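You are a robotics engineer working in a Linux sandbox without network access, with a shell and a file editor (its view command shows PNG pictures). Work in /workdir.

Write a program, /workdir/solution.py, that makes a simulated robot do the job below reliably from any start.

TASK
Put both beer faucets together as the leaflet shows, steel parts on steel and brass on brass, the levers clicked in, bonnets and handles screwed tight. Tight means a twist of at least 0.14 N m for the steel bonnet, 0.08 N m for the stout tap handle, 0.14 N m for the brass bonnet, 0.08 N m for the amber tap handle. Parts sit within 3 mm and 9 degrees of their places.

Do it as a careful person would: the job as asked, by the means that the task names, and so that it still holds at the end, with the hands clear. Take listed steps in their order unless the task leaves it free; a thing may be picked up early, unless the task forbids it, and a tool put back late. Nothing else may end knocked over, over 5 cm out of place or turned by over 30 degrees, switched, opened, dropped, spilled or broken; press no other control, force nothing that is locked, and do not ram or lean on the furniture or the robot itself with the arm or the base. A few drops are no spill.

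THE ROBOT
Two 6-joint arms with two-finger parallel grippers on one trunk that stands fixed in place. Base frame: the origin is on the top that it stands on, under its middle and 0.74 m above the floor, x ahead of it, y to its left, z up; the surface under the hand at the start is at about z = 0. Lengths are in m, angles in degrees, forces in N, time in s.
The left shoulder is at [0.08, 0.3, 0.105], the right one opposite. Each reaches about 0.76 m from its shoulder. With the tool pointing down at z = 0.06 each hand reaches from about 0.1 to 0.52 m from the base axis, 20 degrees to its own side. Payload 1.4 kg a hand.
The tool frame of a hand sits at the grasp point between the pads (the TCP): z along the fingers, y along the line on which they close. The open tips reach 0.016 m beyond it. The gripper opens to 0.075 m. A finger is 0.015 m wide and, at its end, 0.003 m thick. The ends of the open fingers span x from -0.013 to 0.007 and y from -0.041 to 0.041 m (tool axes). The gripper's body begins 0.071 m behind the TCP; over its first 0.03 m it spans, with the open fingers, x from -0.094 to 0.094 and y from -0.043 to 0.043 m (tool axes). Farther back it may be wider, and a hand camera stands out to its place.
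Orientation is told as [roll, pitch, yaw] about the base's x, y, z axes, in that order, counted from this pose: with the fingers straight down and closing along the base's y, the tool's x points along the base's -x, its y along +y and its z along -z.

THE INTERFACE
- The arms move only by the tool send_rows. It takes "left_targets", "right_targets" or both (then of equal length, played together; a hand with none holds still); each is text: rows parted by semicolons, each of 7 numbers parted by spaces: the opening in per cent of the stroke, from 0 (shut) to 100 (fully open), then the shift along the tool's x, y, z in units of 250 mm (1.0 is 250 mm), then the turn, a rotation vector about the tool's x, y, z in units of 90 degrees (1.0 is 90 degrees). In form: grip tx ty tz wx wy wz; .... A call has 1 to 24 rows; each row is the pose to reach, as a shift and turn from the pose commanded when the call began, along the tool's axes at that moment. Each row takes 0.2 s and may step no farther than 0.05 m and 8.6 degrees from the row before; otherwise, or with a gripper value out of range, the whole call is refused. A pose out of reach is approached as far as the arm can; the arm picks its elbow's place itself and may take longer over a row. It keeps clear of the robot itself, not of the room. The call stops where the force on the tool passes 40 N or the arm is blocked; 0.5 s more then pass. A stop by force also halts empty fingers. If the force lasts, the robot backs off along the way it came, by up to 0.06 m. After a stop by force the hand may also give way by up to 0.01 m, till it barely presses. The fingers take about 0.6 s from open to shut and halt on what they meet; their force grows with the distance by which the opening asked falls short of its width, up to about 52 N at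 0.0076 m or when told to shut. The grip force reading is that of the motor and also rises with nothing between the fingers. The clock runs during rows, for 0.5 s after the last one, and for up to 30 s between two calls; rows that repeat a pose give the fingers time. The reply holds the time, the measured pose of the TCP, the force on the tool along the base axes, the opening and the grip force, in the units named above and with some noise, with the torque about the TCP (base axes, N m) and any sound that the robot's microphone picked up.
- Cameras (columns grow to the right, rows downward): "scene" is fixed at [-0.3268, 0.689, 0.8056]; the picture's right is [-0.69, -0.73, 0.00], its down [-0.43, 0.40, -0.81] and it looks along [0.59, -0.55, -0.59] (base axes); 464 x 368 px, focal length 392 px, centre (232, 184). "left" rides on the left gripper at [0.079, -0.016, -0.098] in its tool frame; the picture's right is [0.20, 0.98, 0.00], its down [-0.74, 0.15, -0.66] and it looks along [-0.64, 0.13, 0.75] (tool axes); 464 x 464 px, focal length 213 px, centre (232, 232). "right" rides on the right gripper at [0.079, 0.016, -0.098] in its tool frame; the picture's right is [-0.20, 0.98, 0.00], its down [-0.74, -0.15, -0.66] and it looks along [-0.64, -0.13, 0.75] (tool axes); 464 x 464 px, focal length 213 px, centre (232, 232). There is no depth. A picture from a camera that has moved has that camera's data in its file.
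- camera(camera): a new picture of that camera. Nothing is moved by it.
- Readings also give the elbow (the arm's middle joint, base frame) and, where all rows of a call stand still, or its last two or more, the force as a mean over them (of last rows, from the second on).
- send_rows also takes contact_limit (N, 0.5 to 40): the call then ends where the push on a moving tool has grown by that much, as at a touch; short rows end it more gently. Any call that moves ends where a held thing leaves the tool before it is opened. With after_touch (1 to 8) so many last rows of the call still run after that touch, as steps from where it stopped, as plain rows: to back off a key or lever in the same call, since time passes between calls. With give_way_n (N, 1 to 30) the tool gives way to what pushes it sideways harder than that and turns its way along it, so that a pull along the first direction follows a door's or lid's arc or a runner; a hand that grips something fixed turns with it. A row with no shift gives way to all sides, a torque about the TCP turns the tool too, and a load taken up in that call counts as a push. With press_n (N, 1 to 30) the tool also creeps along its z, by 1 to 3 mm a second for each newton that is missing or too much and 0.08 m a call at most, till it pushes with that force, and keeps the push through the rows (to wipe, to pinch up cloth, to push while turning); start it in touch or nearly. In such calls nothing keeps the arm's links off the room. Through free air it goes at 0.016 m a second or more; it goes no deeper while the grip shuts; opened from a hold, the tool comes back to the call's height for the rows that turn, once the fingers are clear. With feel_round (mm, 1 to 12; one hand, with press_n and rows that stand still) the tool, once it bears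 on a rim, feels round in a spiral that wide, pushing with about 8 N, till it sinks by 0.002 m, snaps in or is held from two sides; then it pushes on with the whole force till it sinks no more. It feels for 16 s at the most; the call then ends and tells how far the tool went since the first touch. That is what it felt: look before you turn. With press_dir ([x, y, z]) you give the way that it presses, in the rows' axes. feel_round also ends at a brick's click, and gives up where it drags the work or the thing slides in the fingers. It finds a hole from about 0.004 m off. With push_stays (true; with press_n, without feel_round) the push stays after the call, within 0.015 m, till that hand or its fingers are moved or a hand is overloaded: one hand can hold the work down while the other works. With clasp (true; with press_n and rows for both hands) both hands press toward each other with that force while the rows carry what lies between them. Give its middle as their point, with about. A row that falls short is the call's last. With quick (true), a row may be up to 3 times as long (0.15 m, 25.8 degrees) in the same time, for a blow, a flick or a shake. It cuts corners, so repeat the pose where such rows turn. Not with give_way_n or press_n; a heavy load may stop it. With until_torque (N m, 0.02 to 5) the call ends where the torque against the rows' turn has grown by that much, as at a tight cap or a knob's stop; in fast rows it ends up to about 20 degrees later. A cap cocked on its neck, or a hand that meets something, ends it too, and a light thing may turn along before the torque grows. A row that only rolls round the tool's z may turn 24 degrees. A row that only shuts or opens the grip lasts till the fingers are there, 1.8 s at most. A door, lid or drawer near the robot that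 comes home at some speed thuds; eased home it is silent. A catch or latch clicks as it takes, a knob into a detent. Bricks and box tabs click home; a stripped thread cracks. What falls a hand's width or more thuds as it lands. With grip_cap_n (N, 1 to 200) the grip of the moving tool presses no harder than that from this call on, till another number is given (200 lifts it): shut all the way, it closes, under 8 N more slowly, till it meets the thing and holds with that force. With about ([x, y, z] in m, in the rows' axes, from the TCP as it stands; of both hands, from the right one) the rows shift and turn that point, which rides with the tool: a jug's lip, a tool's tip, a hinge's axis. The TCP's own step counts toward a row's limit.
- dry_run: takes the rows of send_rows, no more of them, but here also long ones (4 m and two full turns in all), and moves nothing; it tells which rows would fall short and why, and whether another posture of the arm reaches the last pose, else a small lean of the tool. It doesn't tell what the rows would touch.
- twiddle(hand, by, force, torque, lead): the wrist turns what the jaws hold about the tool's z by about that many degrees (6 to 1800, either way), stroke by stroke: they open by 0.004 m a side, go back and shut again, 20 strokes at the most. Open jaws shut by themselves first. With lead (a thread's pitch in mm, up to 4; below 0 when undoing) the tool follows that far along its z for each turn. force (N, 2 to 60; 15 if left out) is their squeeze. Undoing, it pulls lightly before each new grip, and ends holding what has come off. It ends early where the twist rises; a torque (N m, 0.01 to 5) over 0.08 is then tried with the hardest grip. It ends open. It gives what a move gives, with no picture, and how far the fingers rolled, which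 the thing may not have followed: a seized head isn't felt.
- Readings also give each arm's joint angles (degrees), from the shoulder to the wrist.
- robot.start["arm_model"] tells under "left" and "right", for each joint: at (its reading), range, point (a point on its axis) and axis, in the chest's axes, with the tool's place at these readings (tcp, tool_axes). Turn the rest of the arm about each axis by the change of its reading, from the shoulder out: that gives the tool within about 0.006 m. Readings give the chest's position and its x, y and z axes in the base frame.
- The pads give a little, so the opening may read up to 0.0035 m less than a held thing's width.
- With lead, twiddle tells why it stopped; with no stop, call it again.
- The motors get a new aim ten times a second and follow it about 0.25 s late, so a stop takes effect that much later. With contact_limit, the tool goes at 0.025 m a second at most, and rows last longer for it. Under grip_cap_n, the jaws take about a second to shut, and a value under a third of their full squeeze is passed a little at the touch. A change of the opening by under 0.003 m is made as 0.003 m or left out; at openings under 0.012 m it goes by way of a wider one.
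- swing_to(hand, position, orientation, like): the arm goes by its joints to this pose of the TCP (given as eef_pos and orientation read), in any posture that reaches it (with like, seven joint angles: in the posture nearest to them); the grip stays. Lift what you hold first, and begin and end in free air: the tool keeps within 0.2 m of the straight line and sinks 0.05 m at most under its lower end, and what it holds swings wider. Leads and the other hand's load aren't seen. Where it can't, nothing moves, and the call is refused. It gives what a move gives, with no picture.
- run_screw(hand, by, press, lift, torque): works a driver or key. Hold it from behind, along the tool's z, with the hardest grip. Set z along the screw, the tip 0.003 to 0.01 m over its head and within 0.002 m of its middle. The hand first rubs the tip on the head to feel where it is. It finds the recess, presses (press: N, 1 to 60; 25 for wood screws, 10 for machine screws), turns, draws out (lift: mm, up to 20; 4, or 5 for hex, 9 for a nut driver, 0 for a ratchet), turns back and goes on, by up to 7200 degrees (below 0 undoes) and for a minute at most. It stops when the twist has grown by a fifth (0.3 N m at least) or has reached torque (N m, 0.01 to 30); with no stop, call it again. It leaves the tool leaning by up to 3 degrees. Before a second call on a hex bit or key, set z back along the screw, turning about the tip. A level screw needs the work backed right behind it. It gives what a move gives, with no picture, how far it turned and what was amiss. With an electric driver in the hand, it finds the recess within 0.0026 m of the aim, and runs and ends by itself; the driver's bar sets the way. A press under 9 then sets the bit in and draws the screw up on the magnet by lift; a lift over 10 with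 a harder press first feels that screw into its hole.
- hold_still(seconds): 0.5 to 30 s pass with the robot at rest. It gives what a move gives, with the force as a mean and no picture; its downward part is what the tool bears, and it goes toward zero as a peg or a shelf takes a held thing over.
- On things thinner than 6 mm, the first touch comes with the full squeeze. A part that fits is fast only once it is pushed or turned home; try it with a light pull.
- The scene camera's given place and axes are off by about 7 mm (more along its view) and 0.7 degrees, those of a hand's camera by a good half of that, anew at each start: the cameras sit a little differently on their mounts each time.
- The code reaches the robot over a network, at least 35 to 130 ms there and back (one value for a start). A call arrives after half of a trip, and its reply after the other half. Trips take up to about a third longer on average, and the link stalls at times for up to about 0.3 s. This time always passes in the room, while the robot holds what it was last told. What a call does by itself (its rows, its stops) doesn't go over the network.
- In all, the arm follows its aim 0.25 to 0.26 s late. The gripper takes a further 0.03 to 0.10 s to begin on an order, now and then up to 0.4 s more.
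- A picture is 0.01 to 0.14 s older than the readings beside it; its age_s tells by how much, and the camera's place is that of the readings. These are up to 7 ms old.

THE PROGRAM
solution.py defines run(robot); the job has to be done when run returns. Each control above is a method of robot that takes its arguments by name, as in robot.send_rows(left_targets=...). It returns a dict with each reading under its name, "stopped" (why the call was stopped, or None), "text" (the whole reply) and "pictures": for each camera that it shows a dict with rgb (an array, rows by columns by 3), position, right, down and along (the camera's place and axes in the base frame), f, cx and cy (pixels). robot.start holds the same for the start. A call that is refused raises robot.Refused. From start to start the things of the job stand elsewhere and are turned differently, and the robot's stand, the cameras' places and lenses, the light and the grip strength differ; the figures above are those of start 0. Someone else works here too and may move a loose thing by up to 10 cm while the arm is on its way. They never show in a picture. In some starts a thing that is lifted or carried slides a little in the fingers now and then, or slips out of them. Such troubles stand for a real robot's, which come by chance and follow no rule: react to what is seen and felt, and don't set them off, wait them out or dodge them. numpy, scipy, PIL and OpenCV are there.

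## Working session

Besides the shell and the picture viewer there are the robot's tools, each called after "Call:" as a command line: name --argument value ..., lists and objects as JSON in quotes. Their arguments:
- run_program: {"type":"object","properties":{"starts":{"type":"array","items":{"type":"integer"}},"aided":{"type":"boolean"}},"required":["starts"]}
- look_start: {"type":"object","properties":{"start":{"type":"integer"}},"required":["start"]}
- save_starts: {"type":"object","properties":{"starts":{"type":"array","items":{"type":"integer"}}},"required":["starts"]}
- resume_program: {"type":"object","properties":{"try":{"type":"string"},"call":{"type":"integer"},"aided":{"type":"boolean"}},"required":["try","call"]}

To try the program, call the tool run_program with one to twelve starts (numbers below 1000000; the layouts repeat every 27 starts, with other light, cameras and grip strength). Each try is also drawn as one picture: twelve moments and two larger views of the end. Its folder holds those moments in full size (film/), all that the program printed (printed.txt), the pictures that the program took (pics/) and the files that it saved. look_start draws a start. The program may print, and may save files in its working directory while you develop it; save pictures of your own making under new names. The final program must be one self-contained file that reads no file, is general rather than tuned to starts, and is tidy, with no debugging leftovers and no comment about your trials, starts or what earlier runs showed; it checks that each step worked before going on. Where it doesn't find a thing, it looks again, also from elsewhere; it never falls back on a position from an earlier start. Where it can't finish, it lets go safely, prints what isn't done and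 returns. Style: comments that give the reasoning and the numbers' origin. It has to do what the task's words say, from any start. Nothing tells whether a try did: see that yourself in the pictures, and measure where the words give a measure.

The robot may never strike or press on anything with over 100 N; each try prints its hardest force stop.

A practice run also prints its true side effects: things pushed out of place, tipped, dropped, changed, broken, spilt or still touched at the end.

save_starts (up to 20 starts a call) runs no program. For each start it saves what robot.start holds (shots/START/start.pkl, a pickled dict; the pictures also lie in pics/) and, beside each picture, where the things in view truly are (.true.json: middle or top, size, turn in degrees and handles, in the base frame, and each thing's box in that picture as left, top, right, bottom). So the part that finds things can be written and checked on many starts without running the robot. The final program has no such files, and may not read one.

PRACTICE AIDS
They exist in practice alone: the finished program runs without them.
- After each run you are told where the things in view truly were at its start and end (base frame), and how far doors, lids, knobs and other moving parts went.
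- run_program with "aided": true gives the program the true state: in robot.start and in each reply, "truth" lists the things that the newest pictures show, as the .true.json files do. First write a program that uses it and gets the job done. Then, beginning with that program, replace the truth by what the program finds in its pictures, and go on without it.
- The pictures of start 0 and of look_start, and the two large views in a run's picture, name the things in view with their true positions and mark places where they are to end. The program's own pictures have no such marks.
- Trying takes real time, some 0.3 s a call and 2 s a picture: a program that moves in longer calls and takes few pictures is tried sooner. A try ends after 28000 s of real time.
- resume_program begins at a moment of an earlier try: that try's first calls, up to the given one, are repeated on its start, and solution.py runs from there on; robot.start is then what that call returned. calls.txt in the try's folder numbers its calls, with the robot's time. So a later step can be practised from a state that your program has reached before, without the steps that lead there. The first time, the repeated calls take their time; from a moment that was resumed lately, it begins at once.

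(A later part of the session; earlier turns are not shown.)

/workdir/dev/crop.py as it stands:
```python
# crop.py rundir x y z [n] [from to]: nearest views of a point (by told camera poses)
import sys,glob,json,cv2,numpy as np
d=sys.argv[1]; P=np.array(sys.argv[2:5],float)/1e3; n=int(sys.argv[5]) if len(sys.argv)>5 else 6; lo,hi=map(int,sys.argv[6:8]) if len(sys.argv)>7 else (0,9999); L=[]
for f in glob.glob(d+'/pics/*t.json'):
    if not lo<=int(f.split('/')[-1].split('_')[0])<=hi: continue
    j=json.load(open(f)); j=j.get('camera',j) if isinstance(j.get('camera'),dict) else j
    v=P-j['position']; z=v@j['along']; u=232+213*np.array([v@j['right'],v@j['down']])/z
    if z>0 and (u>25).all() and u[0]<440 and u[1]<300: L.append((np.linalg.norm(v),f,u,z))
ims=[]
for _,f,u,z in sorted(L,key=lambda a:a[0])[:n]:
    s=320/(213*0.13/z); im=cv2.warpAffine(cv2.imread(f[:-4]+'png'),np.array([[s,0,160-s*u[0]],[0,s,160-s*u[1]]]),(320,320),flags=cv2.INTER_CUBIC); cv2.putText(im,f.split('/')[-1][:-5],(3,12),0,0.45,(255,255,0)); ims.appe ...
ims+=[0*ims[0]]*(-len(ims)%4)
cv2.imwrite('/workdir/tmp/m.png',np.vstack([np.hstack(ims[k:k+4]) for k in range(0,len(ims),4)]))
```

Call:
run_program --starts '[3,4,5,11]' --aided true

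```text
start 3: the program ran to its end; ended at 3628 s after 2980 calls; force stops 0; side effects: none; picture: runs/064_start3/film.png
truly, at the start (base frame, m): steel collar middle [0.288, 0.227, 0.007], turned 121.0 degrees; lever seat middle [0.409, -0.131, 0.005], turned -28.0 degrees; steel bonnet middle [0.487, -0.116, 0.009], turned 22.0 degrees; stout tap handle middle [0.333, 0.133, 0.012], turned -100.0 degrees; brass lever middle [0.189, 0.128, 0.007], turned 130.0 degrees; brass bonnet middle [0.243, 0.307, 0.009], turned -167.0 degrees; amber tap handle middle [0.243, -0.387, 0.011], turned 114.0 degrees; drying board middle [0.329, -0.348, 0.014], turned -87.0 degrees; drying board middle [0.36, 0.205, 0.014], turned -90.0 degrees; faucet parts card middle [0.573, -0.321, 0.142], turned -110.0 degrees; leaflet middle [0.575, 0.303, 0.133], turned -85.0 degrees
truly, at the end (base frame, m): steel bonnet middle [0.487, -0.116, 0.009], turned 22.0 degrees; stout tap handle middle [0.347, 0.405, 0.012], turned -66.0 degrees; brass bonnet middle [0.243, 0.307, 0.009], turned -167.0 degrees; amber tap handle middle [0.187, -0.403, 0.011], turned -132.0 degrees; drying board middle [0.33, -0.348, 0.014], turned -86.0 degrees; drying board middle [0.362, 0.208, 0.014], turned -90.0 degrees; leaflet middle [0.575, 0.303, 0.133], turned -85.0 degrees; faucet parts card middle [0.573, -0.321, 0.142], turned -110.0 degrees
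Mishap: the first cup is where no hand can get at it.
Mishap: the second cup can't be taken in a way that suits its faucet.
Mishap: the second cup is where no hand can get at it.
Mishap: the second cup is where no hand can get at it.
Mishap: the amber handle slipped out.
Mishap: the second cup can't be found.
Mishap: the second cup can't be found.
Mishap: the second cup can't be found.
Mishap: the second cup can't be found.
Mishap: the second cup can't be found.
Mishap: the second cup can't be found.
Mishap: the second cup can't be found.
Mishap: the second cup can't be found.
GAVE UP 5

start 4: the program ran to its end; ended at 2049 s after 1225 calls; force stops 0; side effects: none; picture: runs/064_start4/film.png
truly, at the start (base frame, m): lever seat middle [0.176, 0.203, 0.005], turned 146.0 degrees; bearing cup middle [0.102, 0.139, 0.006], turned -9.0 degrees; lever seat middle [0.279, -0.246, 0.005], turned 28.0 degrees; brass collar middle [0.117, -0.173, 0.007], turned 15.0 degrees; steel lever middle [0.156, -0.041, 0.007], turned 130.0 degrees; steel bonnet middle [0.266, -0.294, 0.009], turned 162.0 degrees; stout tap handle middle [0.298, 0.403, 0.016], turned 149.0 degrees; brass lever middle [0.253, 0.289, 0.009], turned 139.0 degrees; brass bonnet middle [0.356, 0.17, 0.009], turned -87.0 degrees; amber tap handle middle [0.444, -0.195, 0.011], turned 55.0 degrees; drying board middle [0.355, -0.247, 0.014], turned -100.0 degrees; drying board middle [0.31, 0.313, 0.014], turned -85.0 degrees; leaflet middle [0.545, 0.351, 0.133], turned -86.0 degrees; faucet parts card middle [0.592, -0.352, 0.142], turned -93.0 degrees
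truly, at the end (base frame, m): steel collar middle [0.235, 0.06, 0.147], turned 170.0 degrees; brass collar middle [0.235, -0.06, 0.147], turned -82.0 degrees; steel bonnet middle [0.235, 0.06, 0.132], turned -127.0 degrees; stout tap handle middle [0.235, 0.061, 0.207], turned -107.0 degrees; brass bonnet middle [0.235, -0.06, 0.132], turned -141.0 degrees; amber tap handle middle [0.235, -0.06, 0.207], turned 113.0 degrees; drying board middle [0.31, 0.313, 0.014], turned -85.0 degrees; drying board middle [0.355, -0.247, 0.014], turned -100.0 degrees; leaflet middle [0.545, 0.351, 0.133], turned -86.0 degrees; faucet parts card middle [0.592, -0.352, 0.142], turned -93.0 degrees

start 5: the program ran to its end; ended at 2359 s after 1388 calls; force stops 0; side effects: none; picture: runs/064_start5/film.png
truly, at the start (base frame, m): lever seat middle [0.08, 0.099, 0.005], turned -91.0 degrees; bearing cup middle [0.354, 0.159, 0.006], turned 44.0 degrees; steel collar middle [0.086, -0.001, 0.007], turned 90.0 degrees; steel lever middle [0.336, -0.167, 0.007], turned 33.0 degrees; steel bonnet middle [0.169, -0.286, 0.009], turned 80.0 degrees; stout tap handle middle [0.307, 0.218, 0.021], turned 174.0 degrees; brass lever middle [0.215, 0.364, 0.007], turned -14.0 degrees; brass bonnet middle [0.146, 0.268, 0.009], turned -115.0 degrees; amber tap handle middle [0.271, -0.388, 0.011], turned -143.0 degrees; faucet parts card middle [0.526, -0.347, 0.142], turned -80.0 degrees; drying board middle [0.31, -0.255, 0.014], turned -90.0 degrees; drying board middle [0.279, 0.244, 0.014], turned -87.0 degrees; leaflet middle [0.556, 0.391, 0.133], turned -75.0 degrees
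truly, at the end (base frame, m): steel collar middle [0.185, 0.06, 0.147], turned -52.0 degrees; brass collar middle [0.186, -0.06, 0.147], turned -54.0 degrees; steel bonnet middle [0.185, 0.06, 0.132], turned -167.0 degrees; stout tap handle middle [0.185, 0.06, 0.207], turned -103.0 degrees; brass bonnet middle [0.185, -0.06, 0.132], turned -175.0 degrees; amber tap handle middle [0.186, -0.06, 0.207], turned 16.0 degrees; drying board middle [0.31, -0.255, 0.014], turned -90.0 degrees; drying board middle [0.279, 0.244, 0.014], turned -87.0 degrees; faucet parts card middle [0.526, -0.347, 0.142], turned -80.0 degrees; leaflet middle [0.556, 0.391, 0.133], turned -75.0 degrees
Mishap: the second seat isn't where it was seen.
Mishap: the amber handle slipped out.

start 11: the program ran to its end; ended at 4041 s after 3015 calls; force stops 0; side effects: none; picture: runs/064_start11/film.png
truly, at the start (base frame, m): steel collar middle [0.195, 0.229, 0.007], turned 122.0 degrees; bearing cup middle [0.466, -0.154, 0.006], turned 61.0 degrees; steel lever middle [0.435, -0.138, 0.007], turned -87.0 degrees; steel bonnet middle [0.089, -0.121, 0.009], turned -92.0 degrees; stout tap handle middle [0.391, 0.25, 0.011], turned -1.0 degrees; brass lever middle [0.214, 0.121, 0.007], turned -14.0 degrees; drying board middle [0.36, -0.305, 0.014], turned -90.0 degrees; drying board middle [0.338, 0.207, 0.014], turned -83.0 degrees; leaflet middle [0.598, 0.325, 0.133], turned -76.0 degrees; faucet parts card middle [0.61, -0.347, 0.142], turned -106.0 degrees
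truly, at the end (base frame, m): steel bonnet middle [0.235, 0.01, 0.132], turned -99.0 degrees; stout tap handle middle [0.272, 0.399, 0.011], turned -67.0 degrees; brass bonnet middle [0.235, -0.11, 0.132], turned 105.0 degrees; amber tap handle middle [0.203, -0.399, 0.012], turned 51.0 degrees; drying board middle [0.338, 0.207, 0.014], turned -83.0 degrees; drying board middle [0.36, -0.305, 0.014], turned -90.0 degrees; leaflet middle [0.598, 0.325, 0.133], turned -76.0 degrees; faucet parts card middle [0.61, -0.347, 0.142], turned -106.0 degrees
Mishap: the brass collar is where no hand can get at it.
Mishap: the brass collar is where no hand can get at it.
Mishap: the brass collar can't be found.
Mishap: the brass collar can't be found.
Mishap: the brass collar can't be found.
Mishap: the brass collar can't be found.
Mishap: the brass collar can't be found.
Mishap: the brass collar can't be found.
Mishap: the brass collar can't be found.
Mishap: the brass collar can't be found.
GAVE UP 9
```

```bash
cd /workdir; cat src/a_kin.py; grep -n -A32 "^def robot_solids" src/c_models.py; grep -n "HAND\|FINGER\|GRIPPER" src/c_models.py | head -20
```

```text
import contextlib
import copy
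import itertools
import re

import cv2
import numpy as np
from scipy.optimize import least_squares
from scipy.spatial.transform import Rotation

MM, DEG = 1e-3, np.pi / 180
UP = np.array([0.0, 0.0, 1.0])


# ======================================================================================
# Geometry
# ======================================================================================

def unit(v):
    return v / np.linalg.norm(v, axis=-1, keepdims=True)


def turn(axis, angle):
    """Rotation matrices about the x (0), y (1) or z (2) axis; angle may be an array."""
    cos, sin = np.cos(angle), np.sin(angle)
    i, j = (axis + 1) % 3, (axis + 2) % 3
    m = np.zeros(np.shape(angle) + (3, 3))
    m[..., axis, axis] = 1
    m[..., i, i] = m[..., j, j] = cos
    m[..., j, i], m[..., i, j] = sin, -sin
    return m


def from_rotvec(v):
    return Rotation.from_rotvec(v).as_matrix()


def to_rotvec(m):
    return Rotation.from_matrix(m).as_rotvec()


def heading(angle):
    """Level unit vectors at these angles from the base's x."""
    return np.stack([np.cos(angle), np.sin(angle), np.zeros(np.shape(angle))], -1)


def azimuth(v):
    return np.arctan2(v[..., 1], v[..., 0])


def wrap(angle):
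    return (angle + np.pi) % (2 * np.pi) - np.pi


def level_distance(a, b):
    return np.linalg.norm((np.asarray(a) - b)[..., :2], axis=-1)


FINGERS_DOWN = np.diag([-1.0, 1.0, -1.0])


def tool_axes(facing, lean, bank=0.0):
    """Tool axes with the fingers leaning from straight down toward the azimuth `facing`.

    The hand camera trails behind; the jaws close along a level line unless banked.
    """
    return turn(2, facing) @ turn(0, bank) @ turn(1, -np.asarray(lean)) @ FINGERS_DOWN


# ======================================================================================
# Arm kinematics. Lengths and ranges are those of robot.start["arm_model"]; `side` is +1
# for the left arm and -1 for its mirror image, the right one.
# ======================================================================================

UPPER_ARM, FOREARM, ELBOW_BEND, WRIST = 0.264, 0.2522, 13.76 * DEG, 0.074
TCP_FROM_WRIST = np.array([0.044, 0.0, 0.1662])
JOINT_MIN = np.array([-148, -88, 2, -88, 2, -118]) * DEG
JOINT_MAX = np.array([173, 118, 175, 88, 178, 118]) * DEG


def arm_foot(side):
    return np.array([0.06, 0.3 * side, 0.105])


def chain(side, q):
    """Joint places (shoulder, elbow, wrist pitch, wrist yaw), TCP and tool axes for q."""
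    yaw = turn(2, -side * q[..., 0])
    shoulder = arm_foot(side) + 0.02 * yaw[..., 0]
    elbow = shoulder + UPPER_ARM * (yaw @ turn(1, q[..., 1]))[..., 2]
    pitch = elbow + FOREARM * (yaw @ turn(1, q[..., 1] + q[..., 2] - ELBOW_BEND))[..., 2]
    link = yaw @ turn(1, q[..., 1] + q[..., 2] + q[..., 3])
    wrist = pitch + WRIST * link[..., 2]
    axes = link @ turn(0, -side * (q[..., 4] - np.pi / 2)) @ turn(2, -side * q[..., 5])
    return (shoulder, elbow, pitch, wrist), wrist + axes @ TCP_FROM_WRIST, axes


def forward(side, q):
    return chain(side, np.asarray(q))[1:]


def inverse(side, tcp, axes):
    """Joint angles for tool poses (elbow up); NaN where the arm is too short."""
    wrist = tcp - axes @ TCP_FROM_WRIST - arm_foot(side)
    yaw = azimuth(wrist)
    local = turn(2, -yaw) @ axes
    sway = np.arcsin(np.clip(-local[..., 1, 2], -1, 1))
    pitch = np.arctan2(local[..., 0, 2], local[..., 2, 2]) % (2 * np.pi)
    rest = turn(0, -sway) @ turn(1, -pitch) @ local
    roll = np.arctan2(rest[..., 1, 0], rest[..., 0, 0])
    out = np.hypot(wrist[..., 0], wrist[..., 1]) - 0.02 - WRIST * np.sin(pitch)
    up = wrist[..., 2] - WRIST * np.cos(pitch)
    cos = (out**2 + up**2 - UPPER_ARM**2 - FOREARM**2) / (2 * UPPER_ARM * FOREARM)
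    bend = np.arccos(np.where(abs(cos) <= 1, cos, np.nan))
    shoulder = np.arctan2(out, up) - np.arctan2(FOREARM * np.sin(bend),
                                                UPPER_ARM + FOREARM * np.cos(bend))
    elbow = bend + ELBOW_BEND
    return np.stack([-side * yaw, shoulder, elbow, pitch - shoulder - elbow,
                     np.pi / 2 - side * sway, -side * roll], -1)


def joint_room(q):
    """How far the nearest joint is from its end; negative where q can't be reached."""
    return np.nan_to_num(np.minimum(q - JOINT_MIN, JOINT_MAX - q).min(-1), nan=-1.0)


# The links give under their own weight beyond the motors' encoders. Link masses (kg) are
# rough; the give per N m of each joint is scaled to them by camera measurement.
LINK_MASS = (1.4, 1.0, 0.45, 0.9)
JOINT_GIVE = np.array([0.0, 0.045, 0.11, 0.48, 1.0, 0.0]) * DEG


def sag(side, q):
    """Angles by which gravity turns the links beyond their motors."""
    joints, _, axes = chain(side, q)
    yaw = turn(2, -side * q[..., 0])
    sway_axis = -side * (yaw @ turn(1, q[..., 1] + q[..., 2] + q[..., 3]))[..., 0]
    masses = [(a + b) / 2 for a, b in zip(joints, joints[1:])] + [joints[3] + 0.06 * axes[..., 2]]
    torque = np.zeros(q.shape)
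    for j, axis in enumerate([yaw[..., 1]] * 3 + [sway_axis]):
        moment = sum(kg * (at - joints[j]) for kg, at in zip(LINK_MASS[j:], masses[j:]))
        torque[..., j + 1] = 9.81 * (moment[..., 0] * axis[..., 1] - moment[..., 1] * axis[..., 0])
    return JOINT_GIVE * torque


def camera_mount(side, error=np.zeros(6)):
    """A hand camera's place and axes (right, down, along) in the tool frame.

    `error` is its shift and turn from the nominal mount that the interface states.
    """
    along = unit(np.array([-0.643, 0.1332 * side, 0.7541]))
    right = unit(np.array([along[1], -along[0], 0.0]))
    axes = np.stack([right, np.cross(along, right), along], 1)
    return np.array([0.0786, -0.0163 * side, -0.098]) + error[:3], from_rotvec(error[3:]) @ axes
178:def robot_solids():
179-    """What doesn't move of the robot."""
180-    # The mast between the arms: its foot, its leaning pole and the room under its head.
181-    solids = [Solid.rod((0, 0, 0), (0, 0, 0.05), 0.051), Solid.rod((0, 0, 0), (0, 0, 0.09), 0.043),
182-              Solid.rod((0, 0, 0.07), (-0.2, 0, 0.55), 0.033),
183-              Solid.rod((0, 0, 0.07), (-0.1, 0, 0.65), 0.033)]
184-    for side in (-1, 1):
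185-        # An arm's plate, its base motor and the room that its shoulder sweeps.
186-        foot = ARM_PLATE * [1, side, 1]
187-        solids += [Solid(foot, ARM_PLATE_HALF), Solid.rod(foot, foot + 0.07 * UP, 0.039),
188-                   Solid.rod(foot + 0.06 * UP, foot + 0.14 * UP, 0.06)]
189-    return solids
190-
191-
192-def hand_balls(side, opening):
193-    """Balls (x, y, z, radius in the tool frame) that cover the gripper and its camera."""
194-    finger = [(x, 1.5, 13.3, 1.7) for x in (4.3, 0.8, -2.7, -6)]
195-    finger += [(x, 2, 8, 2.2) for x in (3.8, -4, -10.5)] + [(x, 2.5, 1, 3) for x in (3, -6, -16)]
196-    finger += [(x, 3.5, -9, 4) for x in (2, -11, -24)] + [(x, 6, -22, 6.5) for x in (0, -18, -38)]
197-    finger += [(x, 9, -37, 10) for x in (-3, -28, -55)]
198-    finger += [(x, 13, -57, 14) for x in (-6, -32, -58, -82)]
199-    finger = np.array(finger) * MM
200-    balls = [np.c_[on_finger(finger[:, :3], sign, opening), finger[:, 3]] for sign in (-1, 1)]
201-    body = [(x, y, -84, 20) for x in (-10, -44, -78) for y in (-34, 0, 34)]
202-    body += [(-44, 0, z, 36) for z in (-115, -145)]
203-    body += [(87, -18 * side, -107, 24), (55, -12 * side, -128, 15), (20, -6 * side, -146, 15)]
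204-    return np.concatenate(balls + [np.array(body) * MM])
205-
206-
207-def guard_gap(side, q):
208-    """How far a hand is from the guard that the robot keeps round that arm's own foot.
209-
210-    The guard is far coarser than the parts; this is a fit to dry_run's refusals, good to 8 mm.
22:FINGER_BACK = [((5.67, 3.25, 12.08), (5.64, 6.89, -8.13), (0, 1, 0), 8),
25:FINGER_PAD = [((-9.0, -0.2, 10.57), (-34.54, 1.15, -17.33), (-1, -1, 0), 12),
27:FINGER_PIECES = [
33:GRIPPER_BODY = corners((-0.094, -0.052, -0.16), (0.004, 0.052, -0.066))
44:        for a, b, outward, count in FINGER_BACK + FINGER_PAD:
53:    pieces = [on_finger(piece, finger, opening) for piece in FINGER_PIECES for finger in (-1, 1)]
54:    for piece in pieces + [GRIPPER_BODY]:
```

```bash
cd /workdir; grep -A40 "===== 9 collar" runs/064_start11/log.txt | cut -c1-170; grep -A60 "===== 4 cup" runs/064_start3/log.txt | cut -c1-170;  python3 dev/crop.py runs/064_start11 119 -363 7 8; cp tmp/m.png tmp/m3.png; python3 dev/crop.py runs/064_start3 108 -219 6 8
```

```text
===== 9 collar brass call 818 t 1344.8
brass collar 
refit brass collar [1.64 0.69 0.64] [0.58 0.61]
MISHAP 826 the brass collar is where no hand can get at it | make_room < fetch < place < fit 
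find brass collar 0.29 [ 105.2  -367.67    2.69] [-0.  0.  1.]
brass collar 
refit brass collar [ 0.25  0.33 -0.82] [0.59 0.6 ]
MISHAP 861 the brass collar is where no hand can get at it | make_room < fetch < place < fit 
find brass collar 0.14 [ 105.77 -368.3     1.62] [-0.  0.  1.]
robot [-6.49 -3.74  0.  ] -1.2480766214109456
find amber handle 0.76 [359.26 -33.56  16.6 ] [ 0.99 -0.13 -0.02]
find stout handle 0.35 [387.31 186.15  12.51] [0.04 1.   0.01]
find brass collar 0.12 [ 104.85 -368.52    1.27] [-0.  0.  1.]
refit amber handle [ 1.04  2.45 -1.23] [0.81 0.77]
refit amber handle [-0.88 -0.28  1.37] [0.79 0.77 0.83]
felt 0.5 seen 2.7
hold [-0.04  0.   -0.69] [0.55]
  true hold [ -6.85 -11.6    1.84] tilt 90/90
find brass collar 0.26 [ 122.2  -358.28    0.03] [-0.  0.  1.]
refit stout handle [ 3.93  1.19 -0.96] [0.58 0.45]
refit stout handle [-0.16 -1.2   0.39] [0.57 0.43 0.46]
felt 0.4 seen 1.2
hold [-0.54  0.   -0.28] [0.17]
  true hold [ -1.67 -11.16   2.76] tilt 88/88
find brass collar 0.00 None None
MISHAP 1184 the brass collar can't be found | search < fit < insist 
robot [-5.19 -3.75  0.  ] -1.2426636738445735
find amber handle 0.76 [ 149.65 -372.93   10.08] [ 0.77 -0.64  0.06]
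find stout handle 0.29 [242.54 347.63  14.38] [0.61 0.79 0.04]
find brass collar 0.12 [ 104.63 -367.89    1.28] [ 0. -0.  1.]
refit stout handle [-1.43  2.17 -2.86] [0.45 0.56]
refit stout handle [0.95 0.09 0.54] [0.45 0.57 0.54]
felt 0.3 seen -1.0
hold [-0.58 -0.    0.67] [0.32]
  true hold [ 2.71 -9.23  3.1 ] tilt 90/88
refit stout handle [-0.8  -0.57  2.05] [0.51 0.53 0.57 0.58]
find brass collar 0.00 None None
refit amber handle [0.81 2.19 3.02] [0.87 0.77]
refit amber handle [-0.05 -0.53  1.46] [0.87 0.79 0.89]
hold [-0.91  0.    1.11] [0.6]
  true hold [-14.79  -7.24   3.58] tilt 88/87
===== 4 cup steel call 423 t 652.4
first cup right lean -22 merit -0.47 aside
refit first cup [-0.24  0.19 -0.57] [0.61 0.58]
the arm would meet the robot there
spurned [ 39.73 -16.16 146.17  60.88  83.59  22.85]
spurned [ 27.95  -7.3  144.45  62.65  78.5   24.75]
first cup 
refit first cup [-0.89  0.63 -1.48] [0.58 0.61]
first cup left lean 36 merit -0.45 
refit first cup [ 1.52 -0.79  1.82] [0.65 0.68]
first cup 
refit first cup [-0.14  0.31 -1.15] [0.6  0.63]
MISHAP 459 the first cup is where no hand can get at it | make_room < fetch < place < fit 
refit brass collar [-0.04  0.31  0.37] [0.39 0.52 0.49 0.49]
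find first cup 0.27 [ 103.76 -218.68    1.71] [ 0. -0.  1.]
find second cup 0.53 [ 103.76 -218.68    1.71] [ 0. -0.  1.]
second cup right lean -12 merit -0.66 aside
refit second cup [-1.06 -0.82 -0.22] [0.62 0.59]
second cup 
refit second cup [ 1.1   0.57 -0.05] [0.52 0.63]
second cup left lean 36 merit -0.22 
refit second cup [ 0.1  -1.37 -0.03] [0.65 0.67]
second cup 
refit second cup [-0.31  1.44  0.81] [0.53 0.64]
second cup right lean -12 merit -0.72 aside
refit second cup [ 0.93  0.02 -0.82] [0.64 0.63]
second cup left lean 36 merit -0.18 
refit second cup [-0.73  0.12 -1.19] [0.67 0.64]
spurned [ 79.85  37.93  79.75  32.14  67.99 -30.81]
MISHAP 535 the second cup can't be taken in a way that suits its faucet | fetch < place < fit < insist 
second cup right lean -12 merit -0.67 aside
refit second cup [ 0.27 -1.11  1.63] [0.62 0.65]
second cup 
refit second cup [ 0.35  0.73 -1.27] [0.62 0.52]
MISHAP 550 the second cup is where no hand can get at it | make_room < fetch < place < fit 
refit brass collar [ 0.61  0.02 -0.34] [0.56 0.57 0.36 0.49]
find first cup 0.24 [ 103.37 -218.98    1.09] [-0. -0.  1.]
find second cup 0.24 [ 103.37 -218.98    1.09] [-0. -0.  1.]
robot [-1.95 -0.11  0.  ] -0.372045287203296
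find amber handle 0.64 [ 285.21 -366.87   10.51] [-0.91 -0.42  0.02]
find stout handle 0.46 [280.44 144.29   6.53] [ 0.97 -0.23  0.09]
find brass bonnet 0.73 [241.77 306.51  -0.48] [-0.  0.  1.]
find brass collar 0.63 [ 181.45 -218.08    0.07] [-0. -0.  1.]
find first cup 0.59 [441.71 -11.25   0.16] [ 0. -0.  1.]
find second cup 0.31 [ 102.54 -218.3     0.25] [-0. -0.  1.]
find steel bonnet 0.82 [ 484.33 -120.09    0.02] [-0. -0.  1.]
find steel collar 0.88 [286.84 226.25  -0.36] [0. 0. 1.]
first cup right lean 22 merit 0.67 
refit first cup [-0.07  0.08  0.25] [0.62 0.62]
refit first cup [-0.29  0.61  0.01] [0.62 0.62 0.64]
felt 0.4 seen 0.4
refit first cup [-0.   -0.01  0.  ] [0.62 0.62 0.64]
hold [-0.29 -0.   -0.02] [0.56]
  true hold [-2.14 -0.18  1.38] tilt 1/1
  true over [-1.51 -1.42  0.39] tilt 0/0
sink [0. 0.] [ 0.14 -0.28 25.66]
sink [0. 0.] [ 0.06 -0.5  -2.38]
  done [0.235, 0.01, 0.129] 2 [-2.45 -0.97 -0.1 ]
CK 5 772
===== 5 cup brass call 772 t 1113.8
second cup 
```

View /workdir/tmp/m3.png

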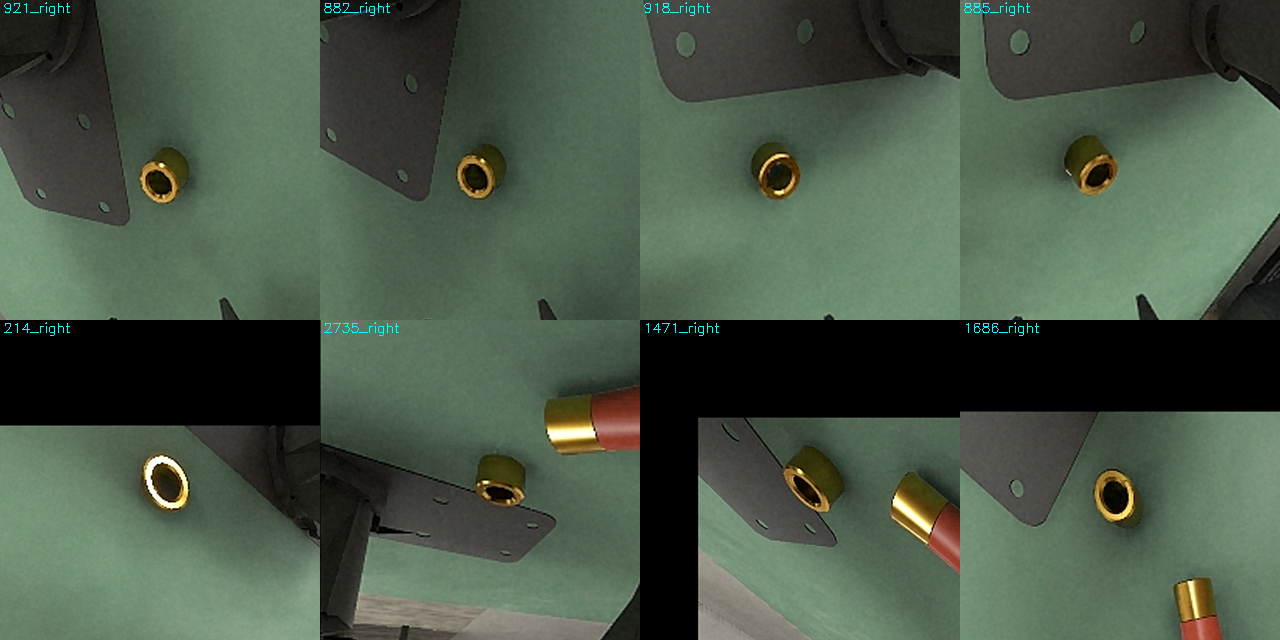

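View /workdir/tmp/m.png

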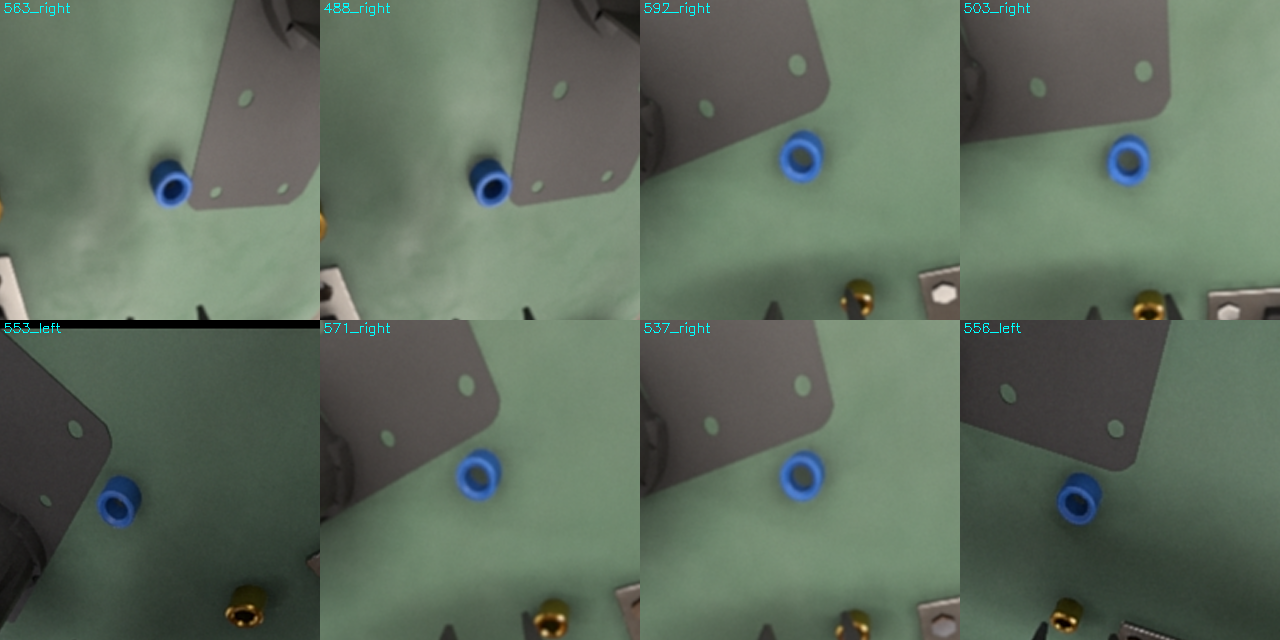

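```bash
cd /workdir; sed -n 60,230p src/c_models.py; cat dev/why.py; ls runs/064_start11/*.pkl | tr '\n' ' ' | cut -c1-900; ls dev
```

```text
# ======================================================================================
# The faucet stand, in its own frame: origin under the middle of its plate, x from the
# spouts to the back, y toward the steel faucet. Measured from calibrated pictures.
# ======================================================================================

PLATE = np.array([(-97.2, -134.5, 0.0), (97.2, 134.5, 4.0)]) * MM
PLATE_NEAR_EDGE = 3.2 * MM  # its sides mirror the mat, so a near edge shows at this height
TRAY, TRAY_ROUND = np.array([(-87.8, -105.1, 4.2), (8.3, 105.1, 14.5)]) * MM, 2.3 * MM
TOWER, TOWER_ROUND = np.array([(12.9, -109.5, 4.2), (81.7, 109.5, 122.1)]) * MM, 4.9 * MM
BOLT = np.array([85.0, 122.0, 7.0]) * MM  # the top of one of the four in the plate's corners
LABEL_MIDDLE, LABEL_HALF = np.array([47.3, 60.0, 122.8]) * MM, np.array([10.0, 32.0]) * MM
NECK_RIM = np.array([-42.5, 60.0, 130.9]) * MM
FAUCET_BOXES = np.array([[(-84, -14, 78), (15, 14, 110)], [(-88, -9, 45), (-68, 9, 90)],
                         [(-4, -19, 74), (15, 19, 114)]]) * MM


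def box_outline(eye, box, rounding, skip):
    """The outline of a dark box with rounded edges. `skip` names edges by their way out."""
    low, high = box[0] + rounding, box[1] - rounding
    parts = []
    for along in np.eye(3)[high - low > 0.03]:
        for signs in ((-1, -1), (-1, 1), (1, -1), (1, 1)):
            out = np.insert(signs, along.argmax(), 0)
            corner = np.where(out > 0, high, low)
            to_eye = (eye - corner) * (1 - along)
            across = unit(np.cross(along, to_eye))
            normal = np.sign(across @ out) * across + rounding * to_eye / (to_eye @ to_eye)
            if (normal * out + along).min() > 0.05 and not skip(out):
                start = corner + rounding * normal
                parts.append(Edges.line(start + 6 * MM * along,
                                        start + (high - low - 6 * MM) * along, normal, 1, 7 * MM))
    return parts


def stand_edges(eye):
    """The edges of the stand that show clearly from a point in its frame."""
    # Where tray and tower meet, dark lies on dark and the edge is unsure.
    parts = box_outline(eye, TRAY, TRAY_ROUND, lambda out: out[0] > 0)
    parts += box_outline(eye, TOWER, TOWER_ROUND, lambda out: out[2] < 0)
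    for across, along in (np.eye(3)[:2], np.eye(3)[1::-1]):
        for out in (-across, across):
            middle = out * PLATE[1]
            middle[2] = PLATE_NEAR_EDGE if (eye - middle) @ out > 0 else PLATE[1, 2]
            reach = along * (PLATE[1] - 8 * MM)
            parts.append(Edges.line(middle - reach, middle + reach, out, 0, 7 * MM))
            for side in (-1, 1) if eye[2] > 0.15 else ():
                middle = LABEL_MIDDLE * [1, side, 1] + out * (LABEL_HALF @ across[:2])
                reach = along * (LABEL_HALF @ along[:2] - 2 * MM)
                parts.append(Edges.line(middle - reach, middle + reach, out, -1))
    edges = Edges.join(parts)
    hidden = ray_hits_box(eye, edges.points, TOWER[0] + 4 * MM, TOWER[1] - 4 * MM)
    neck = np.array([(-57, -15, 100), (-27, 15, 133)]) * MM
    for side in (-1, 1):
        for low, high in [*FAUCET_BOXES, neck] + np.array([0, side * NECK_RIM[1], 0]):
            hidden |= ray_hits_box(eye, edges.points, low, high)
    return edges[~hidden]


# ======================================================================================
# Obstacles
# ======================================================================================

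class Solid:
    """A box (3 half sizes) or a cylinder about its z (radius, half length), maybe padded."""

    def __init__(self, middle, half, axes=np.eye(3), pad=0.0):
        self.middle, self.half = np.asarray(middle, float), np.asarray(half, float)
        self.axes, self.pad = axes, pad

    @staticmethod
    def box(low, high):
        return Solid((np.asarray(low) + high) / 2, (np.asarray(high) - low) / 2)

    @staticmethod
    def rod(a, b, radius):
        a, b = np.asarray(a, float), np.asarray(b, float)
        return Solid((a + b) / 2, (radius, np.linalg.norm(b - a) / 2), axes_about(b - a))

    def moved(self, place, axes):
        return Solid(axes @ self.middle + place, self.half, axes @ self.axes, self.pad)

    def hull(self, margin=0.0):
        half = self.half + self.pad + margin
        if len(half) == 3:
            return corners(-half, half) @ self.axes.T + self.middle
        rim = half[0] * heading(np.arange(0, 360, 30) * DEG)
        return np.r_[rim - half[1] * UP, rim + half[1] * UP] @ self.axes.T + self.middle

    def distance(self, points):
        local = abs((points - self.middle) @ self.axes)
        if len(self.half) == 2:
            local = np.stack([np.hypot(local[..., 0], local[..., 1]), local[..., 2]], -1)
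        beyond = local - self.half
        return (np.sqrt((np.maximum(beyond, 0)**2).sum(-1)) + np.minimum(beyond.max(-1), 0)
                - self.pad)


def axes_about(direction):
    """Some right-handed axes whose z is the given direction."""
    z = unit(np.asarray(direction, float))
    x = unit(np.cross(UP if abs(z[2]) < 0.9 else [0.0, 1.0, 0.0], z))
    return np.stack([x, np.cross(z, x), z], 1)


def stand_solids():
    """The plate and the tray first, then all that stands on them."""
    solids = [Solid.box(*PLATE), Solid.box(*TRAY), Solid.box(*TOWER)]
    for side in (-1, 1):
        solids += [Solid.box(*box) for box in FAUCET_BOXES + [0, side * NECK_RIM[1], 0]]
        rim = NECK_RIM * [1, side, 1]
        solids.append(Solid.rod(rim - 0.03 * UP, rim, 12 * MM))
        solids += [Solid.rod(top * [1, 1, 0], top, 6 * MM) for top in BOLT * [[1, side, 1], [-1, side, 1]]]
    return solids


ARM_PLATE, ARM_PLATE_HALF = arm_foot(1) * [1, 1, 0], np.array([34.5, 99, 3]) * MM


def robot_solids():
    """What doesn't move of the robot."""
    # The mast between the arms: its foot, its leaning pole and the room under its head.
    solids = [Solid.rod((0, 0, 0), (0, 0, 0.05), 0.051), Solid.rod((0, 0, 0), (0, 0, 0.09), 0.043),
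              Solid.rod((0, 0, 0.07), (-0.2, 0, 0.55), 0.033),
              Solid.rod((0, 0, 0.07), (-0.1, 0, 0.65), 0.033)]
    for side in (-1, 1):
        # An arm's plate, its base motor and the room that its shoulder sweeps.
        foot = ARM_PLATE * [1, side, 1]
        solids += [Solid(foot, ARM_PLATE_HALF), Solid.rod(foot, foot + 0.07 * UP, 0.039),
                   Solid.rod(foot + 0.06 * UP, foot + 0.14 * UP, 0.06)]
    return solids


def hand_balls(side, opening):
    """Balls (x, y, z, radius in the tool frame) that cover the gripper and its camera."""
    finger = [(x, 1.5, 13.3, 1.7) for x in (4.3, 0.8, -2.7, -6)]
    finger += [(x, 2, 8, 2.2) for x in (3.8, -4, -10.5)] + [(x, 2.5, 1, 3) for x in (3, -6, -16)]
    finger += [(x, 3.5, -9, 4) for x in (2, -11, -24)] + [(x, 6, -22, 6.5) for x in (0, -18, -38)]
    finger += [(x, 9, -37, 10) for x in (-3, -28, -55)]
    finger += [(x, 13, -57, 14) for x in (-6, -32, -58, -82)]
    finger = np.array(finger) * MM
    balls = [np.c_[on_finger(finger[:, :3], sign, opening), finger[:, 3]] for sign in (-1, 1)]
    body = [(x, y, -84, 20) for x in (-10, -44, -78) for y in (-34, 0, 34)]
    body += [(-44, 0, z, 36) for z in (-115, -145)]
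    body += [(87, -18 * side, -107, 24), (55, -12 * side, -128, 15), (20, -6 * side, -146, 15)]
    return np.concatenate(balls + [np.array(body) * MM])


def guard_gap(side, q):
    """How far a hand is from the guard that the robot keeps round that arm's own foot.

    The guard is far coarser than the parts; this is a fit to dry_run's refusals, good to 8 mm.
    """
    tcp, axes = forward(side, q)
    balls = np.array([(92, -19 * side, -113, 48), (-59, 0, -69, 103),
                      (-11, -36, -38, 68), (-11, 36, -38, 68)]) * MM
    at = tcp[..., None, :] + balls[:, :3] @ axes.swapaxes(-1, -2) - arm_foot(side) * [1, 1, 0]
    plate = np.linalg.norm(at - np.clip(at, (0.004, -0.071, 0.05), (0.004, 0.071, 0.05)), axis=-1)
    post = np.linalg.norm(at - np.clip(at, 0, (0, 0, 0.135)), axis=-1) - 0.026
    return (np.minimum(plate, post) - balls[:, 3]).min(-1)


def link_balls(side, q):
    """Places and radii of balls that cover the upper arm, the forearm and the wrist."""
    (shoulder, elbow, pitch, wrist), _, _ = chain(side, q)
    yaw = turn(2, -side * q[..., 0])
    forearm = (yaw @ turn(1, q[..., 1] + q[..., 2]))[..., 2]
    motor_side = -(yaw @ turn(1, q[..., 1] + q[..., 2] + q[..., 3]))[..., 0]
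    places = [shoulder + share * (elbow - shoulder) for share in (0.3, 0.5, 0.7, 1.0)]
    places += [pitch - back * forearm for back in (0.21, 0.15, 0.1, 0.05, 0.0)]
    places += [wrist, wrist + 0.057 * motor_side]
    return np.stack(places, -2), np.array([45, 45, 45, 60, 58, 42, 42, 42, 48, 50, 43]) * MM
import sys; exec(open('/workdir/dev/lib.py').read())
def why(job,part,holds=None,op=10*MM,top=12):
    room=job.room if hasattr(job,'room') else job; out=[]
    for arm in room.arms.values():
        for hold,spins,width,merit in holds or holds_for(part):
            tcps,axes=hold.tool(part.foot,spins,part_frame(part.axis)); q=arm.motors_for(tcps,axes); jr=joint_room(q)
            for k in np.flatnonzero(jr>0.7*DEG):
                g=room.clearance(arm,q[k],width+op,NO_LOAD,[part.name],True)[0]; out.append((g,arm,hold,spins[k],q[k],jr[k],width+op))
    for arm in room.arms.values():
        L=sorted([o for o in out if o[1] is arm],key=lambda o:-min(o[0],o[5]/DEG*MM))[:top]; print(arm.name,len([o for o in out if o[1] is arm]))
        for g,arm,hold,spin,q,jr,w in L:
            P,R=room.balls(arm,q,w,NO_LOAD); best=min([((s.distance(P[4:])-R[4:]).min(),n,4+(s.distance(P[4:])-R[4:]).argmin()) for n,S in room.solids.items() if n!=part.name for s in S]+[((P[4:,2]-R[4:]+5*MM*(R[4:]<5*MM)).min(),'floor',4+(P[4:,2]-R[4:]).argmin())])
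            print('  gap %.1f lean %.0f bank %.0f spin %.0f room %.0f'%(g/MM,hold.lean/DEG,hold.bank/DEG,spin/DEG,jr/DEG),(q/DEG).round().astype(int),'%s %.1f ball %d'%(best[1],best[0]/MM,best[2]))
if __name__=='__main__':
    job,n,truth=load(sys.argv[1]); sc=getattr(job,'scene',job); why(sc.room,next(p for p in sc.parts if p.name==sys.argv[2]),top=int(sys.argv[3]))
runs/064_start11/0202_hold.pkl runs/064_start11/0207_over.pkl runs/064_start11/0246_hold.pkl runs/064_start11/0251_over.pkl runs/064_start11/0286_hold.pkl runs/064_start11/0292_over.pkl runs/064_start11/0350_hold.pkl runs/064_start11/0355_over.pkl runs/064_start11/0410_hold.pkl runs/064_start11/0415_over.pkl runs/064_start11/0452_hold.pkl runs/064_start11/0457_over.pkl runs/064_start11/0492_hold.pkl runs/064_start11/0497_over.pkl runs/064_start11/0631_hold.pkl runs/064_start11/0660_hold.pkl runs/064_start11/0665_over.pkl runs/064_start11/0802_hold.pkl runs/064_start11/0807_over.pkl runs/064_start11/1068_hold.pkl runs/064_start11/1127_hold.pkl runs/064_start11/1368_hold.pkl runs/064_start11/1420_hold.pkl runs/064_start11/1629_hold.pkl runs/064_start11/1678_hold.pkl runs/064_start11/1882_hold.pkl runs/064_start11/1937_hold.pkl runs/064_start11/2151_hold.pkl runs/064_start11/2212_hold.pkl r
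an1.py
an10.py
an11.py
an12.py
an2.py
an3.py
an4.py
an5.py
an6.py
an7.py
an8.py
an9.py
base0.py
crop.py
dry.py
dry2.py
errfit.py
g1.py
gfit.py
h.py
kba.py
kba2.py
kin.py
kp.py
lib.py
mk.sh
mm.py
mont.py
ortho.py
plot.py
r1.py
reach.py
res.sh
sba.py
sfit.py
sfit2.py
sfm.py
shp.py
shp2.py
st.py
sub.py
t1.py
t2.py
t3.py
t4.py
t_cal.py
t_sur.py
why.py
x0.py
x1.py
x2.py
x3.py
x4.py
x5.py
x6.py
x7.py
x8.py
```

```bash
cd /workdir; cat src/g_scene.py
```

```text
# ======================================================================================
# The scene: looking at the table, and keeping track of what lies where
# ======================================================================================

BALL = unit(np.array([way for way in np.ndindex(3, 3, 3) if way != (1, 1, 1)]) - 1.0)
# Everything within the arms' working reach, up to the cards.
TABLE_SPOTS = np.stack(np.meshgrid(np.arange(-0.01, 0.535, 0.015), np.arange(-0.465, 0.47, 0.015),
                                   [0.005]), -1).reshape(-1, 3)
TABLE_EDGE = Solid.box((-0.2, -0.7, 0), (-0.035, 0.7, 0.03))
FOUND = 0.27  # contrast along an outline: parts show 0.35 to 0.9, chance fits stay under 0.2


class Scene:
    def __init__(self, robot):
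        self.robot = robot
        self.arms = {side: Arm(robot, side) for side in (1, -1)}
        self.room = Room(self.arms)
        self.calibration = Calibration(self.arms)
        self.parts = make_parts()
        self.mats = {1: None, -1: None}
        self.cards, self.boards = [], []
        # Until they are seen, the stand and the cards get all the room that they might take.
        self.room.solids["stand"] = [Solid.box((0.13, -0.21, 0), (0.42, 0.21, 0.135))]
        self.room.solids["cards"] = [Solid.box((0.45, -0.7, 0), (0.8, 0.7, 0.3))]

    def put(self, part, foot, axis=UP):
        """Records where a part is; a foot of None says that this isn't known."""
        part.foot, part.axis = foot, axis
        self.room.solids[part.name] = [] if foot is None else part.solids()

    def loose_parts(self):
        return [part for part in self.parts if part.faucet is None and part.foot is not None]

    def snapshot(self, arm):
        view = arm.look()
        view.postures = {side: (other.motors.copy(), other.width) for side, other in self.arms.items()}
        return view

    def prepare(self, view):
        """Masks what hides the table in a view, and sorts its colours."""
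        self.arms[view.side].repose(view)
        fixed = self.room.solids["robot"] + self.room.solids["stand"]
        bodies = [hull for solid in fixed for hull in [solid.hull(1.5 * MM)]
                  if hull[:, 2].max() > LITTER]
        bodies += [card_solid(card).hull(3 * MM) for card in self.cards]
        for side, (motors, width) in view.postures.items():
            places, radii = self.room.balls(self.arms[side], motors, width, NO_LOAD)
            keep = np.arange(len(radii)) < 8 if side == view.side else radii > 3 * MM
            bodies += list(places[keep, None] + 1.1 * radii[keep, None, None] * BALL)
        view.blocked |= view.silhouette(bodies)
        self.mats[view.side] = paint(view, self.mats[view.side])
        plate, tray, *rest = self.room.solids["stand"]
        repaint(view, [plate] + self.boards[::3], [tray] + self.robot_feet(),
                rest + self.boards[1::3] + self.boards[2::3])
        return view

    def look(self, arm):
        return self.prepare(self.snapshot(arm))

    def calibrate(self):
        """Has each hand camera view the stand from a dozen unlike postures. Gives the views."""
        room, calibration, views = self.room, self.calibration, []
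        for arm in self.arms.values():
            calibration.measure_mount(arm, [arm.posed(self.robot.start["pictures"][arm.name])])
            arm.follow([arm.motors_for(np.array([0.33, 0.3 * arm.side, 0.15]), tool_axes(0, 10 * DEG))])
        for arm in self.arms.values():
            own, good = [], 0
            for _ in range(24):
                if good == 0:
                    postures, eyes = room.viewpoints(arm, np.array([0.3, 0, 0.1]), (0.28, 0.33),
                                                     (25 * DEG, 55 * DEG), margin=0.03)
                    merit = -abs(postures - arm.motors).max(1) - 5 * (eyes[:, 2] < 0.28)
                else:
                    middle = stand_frame(calibration.stand)[0] + 0.07 * UP
                    postures, eyes = room.viewpoints(arm, middle, (0.17, 0.30), (10 * DEG, 60 * DEG))
                    merit = -0.25 * abs(postures - arm.motors).max(1)
                if own:
                    # The first steps are small, so that the model so far still finds the edges.
                    used = np.array([view.motors for view in own])
                    novelty = np.linalg.norm(postures[:, None] - used, axis=-1).min(1)
                    merit += np.minimum(novelty, 0.5 if good < 3 else np.inf) * (1 if good else 3)
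                if not room.visit(arm, postures, merit):
                    continue
                own.append(self.snapshot(arm))
                reaches = (10, 7, 5, 3, 2, 1.5) if good < 4 else (4, 3, 2, 1.5)
                if calibration.sight(own[-1], good == 0, reaches):
                    good += 1
                    if good in (3, 12):
                        calibration.measure_mount(arm, own)
                    calibration.solve()
                    room.solids["stand"] = [solid.moved(*stand_frame(calibration.stand))
                                            for solid in stand_solids()]
                if good == 12:
                    break
            if good < 7:
                raise Trouble(f"the {arm.name} camera can't make out the faucet stand")
            views += own
            room.park(arm)
        return [self.prepare(view) for view in views]

    def survey(self, spots, views=()):
        """Adds views till each spot was seen from two sides, as far as the arms can manage."""
        room, views = self.room, list(views)
        others = [name for name in room.solids if name not in ("robot", "stand")]
        spots = spots[room.distance(spots, others) > 12 * MM]
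        tries = np.zeros(len(spots))

        def ways_from(view):
            way = view.place - spots
            distance = np.linalg.norm(way, axis=1)
            good = (view.shows(view.pixels(spots), 8) & (distance < 0.36)
                    & (way[:, 2] > 0.55 * distance) & (way @ view.axes[:, 2] < -0.02))
            return np.where(good[:, None], unit(way), np.nan)

        ways = [np.full(spots.shape, np.nan)] + [ways_from(view) for view in views]
        for arm in self.arms.values():
            for _ in range(25):
                count = np.isfinite(ways).all(-1).sum(0)
                mean = np.nansum(ways, 0) / np.maximum(count, 1)[:, None]
                spread = np.sqrt(np.nansum((ways - mean)**2, (0, 2)))
                need = 0.5 * (count == 0) + 0.5 * ramp(spread, 0.35, 0)
                need *= (need > 0.15) & (tries < 2) & (spots[:, 1] * arm.side > -0.03)
                if not need.any():
                    break
                needy = np.flatnonzero(need)
                nearness = np.exp(-(level_distance(spots[needy, None], spots[needy]) / 0.09)**2)
                k = needy[(nearness @ need[needy]).argmax()]
                tries[level_distance(spots, spots[k]) < 0.025] += 1
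                room.park(self.arms[-arm.side])
                if self.view_from_afar(arm, spots[k], [way[k] for way in ways], others):
                    views.append(self.look(arm))
                    ways.append(ways_from(views[-1]))
        return views

    def view_from_afar(self, arm, spot, earlier_ways, ignore):
        postures, eyes = self.room.viewpoints(arm, spot, (0.2, 0.3), (0, 45 * DEG), 8000)
        clear = self.room.in_sight(arm, postures, eyes, spot, ignore)
        postures, ways = postures[clear], unit(eyes[clear] - spot)
        novelty = np.linalg.norm(ways[:, None] - np.nan_to_num(earlier_ways, nan=9), axis=-1).min(1)
        return self.room.visit(arm, postures, np.minimum(novelty, 0.6) - 0.3 * np.arccos(ways[:, 2])
                               - 0.1 * abs(postures - arm.motors).max(1))

    def take_stock(self, views):
        """Finds the cards, the boards and all parts that aren't on a faucet."""
        map_ = Map(views)
        place, axes = find_robot(map_)
        log("robot", place / MM, azimuth(axes[:, 0]) / DEG)
        self.room.solids["robot"] = [solid.moved(place, axes) for solid in robot_solids()]
        self.cards = self.cards or find_cards(map_)
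        if self.cards:
            self.room.solids["cards"] = [card_solid(card) for card in self.cards]
        self.boards = sum(find_boards(map_, self.room.solids["stand"] + self.robot_feet() + self.cards), [])
        self.room.solids["boards"] = self.boards
        for part in self.loose_parts():
            self.put(part, None)
        self.find_missing(Map([self.prepare(view) for view in views]))

    def robot_feet(self):
        return [solid for solid in self.room.solids["robot"] if solid.hull()[:, 2].min() < 0.01]

    def support(self, point):
        """The height of the mat, or of the low fixture that lies at this point."""
        column = point * [1, 1, 0] + np.arange(0, LITTER, 0.5 * MM)[:, None] * UP
        inside = self.room.distance(column, [part.name for part in self.parts]) < 0.1 * MM
        return column[inside, 2].max(initial=0)

    def find_missing(self, map_):
        dark = self.robot_feet() + self.room.solids["stand"]
        for part in self.parts:
            if part.foot is None and part.faucet is None:
                known = self.cards + [TABLE_EDGE] + [solid for other in self.loose_parts()
                                                     for solid in other.solids()]
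                alike = dark if PAINTS.index("black") in part.paints else []
                contrast, foot, axis = find_part(map_, part, known, alike, self.support)
                log("find", part.name, f"{contrast:.2f}", None if foot is None else foot / MM, axis)
                if contrast > FOUND:
                    self.put(part, foot, axis)

    def look_round(self, middle):
        """Finds anew what lies round a place, after a part wasn't there or one was in the way."""
        # A part may have been moved by 0.1 m, and reaches up to 0.05 m from its middle.
        map_ = Map(self.survey(TABLE_SPOTS[level_distance(TABLE_SPOTS, middle) < 0.15]))
        for part in self.loose_parts():
            views = map_.best_views(part.middle(), 4)
            if level_distance(part.middle(), middle) < 0.11 and views and not self.refit(part, views[::-1]):
                self.put(part, None)
        self.find_missing(map_)

    def close_views(self, arm, part):
        """Two near pictures of a part from directions well apart."""
        middle, views = part.middle(), []
        nearest = 0.09 + part.is_rod * part.shape.length / 3
        for extra in (0.05, 0.05, 0.15, 0.15):
            postures, eyes = self.room.viewpoints(arm, middle, (nearest, nearest + extra),
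                                                  (15 * DEG, 50 * DEG), 20000, 12 * MM)
            clear = self.room.in_sight(arm, postures, eyes, middle + 4 * MM * UP, [part.name])
            postures, eyes = postures[clear], eyes[clear]
            merit = -np.linalg.norm(eyes - middle, axis=1) - 0.02 * abs(postures - arm.motors).max(1)
            for view in views:
                merit += 0.1 * np.linalg.norm(unit(eyes - middle) - unit(view.place - middle), axis=1)
            if self.room.visit(arm, postures, merit):
                views.append(self.look(arm))
            if len(views) == 2:
                break
        return views

    def refit(self, part, views, reaches=(12, 8, 5, 3, 2, 1.5), ground=None, either_way=False):
        """Refines a part's pose; tells whether the last view, and most others, still show it.

        `ground` is the height at which the table was felt.
        """
        guesses, sink = [(part.foot, part.axis)], 2 * MM
        if not part.is_rod:
            # From views close together the height is unsure, but a ring stands on the ground.
            ground, sink = (self.support(part.middle()), 1.2 * MM) if ground is None else (ground, 0.1 * MM)
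            guesses = [(part.foot + (ground - part.lowest()) * UP, part.axis)]
        elif either_way:
            guesses.append((part.foot + part.shape.length * part.axis, -part.axis))
        spread = [5 * MM, 5 * MM, sink], 5 * DEG * part.is_rod
        # The arm's model errs by about 1 mm between postures; the last view's is the one to work in.
        slack = np.r_[[1 * MM] * (len(views) - 1), 0.4 * MM]
        foot, axis, contrasts = max((part.fit(views, *guess, *spread, reaches, slack=slack)
                                     for guess in guesses), key=lambda fit: np.nansum(fit[2]))
        seen = contrasts[np.isfinite(contrasts)]
        log("refit", part.name, (foot - part.foot) / MM, contrasts)
        if not len(seen) or np.median(seen) < FOUND or seen[-1] < 0.6 * FOUND:
            return False
        self.put(part, foot, axis)
        return True
```

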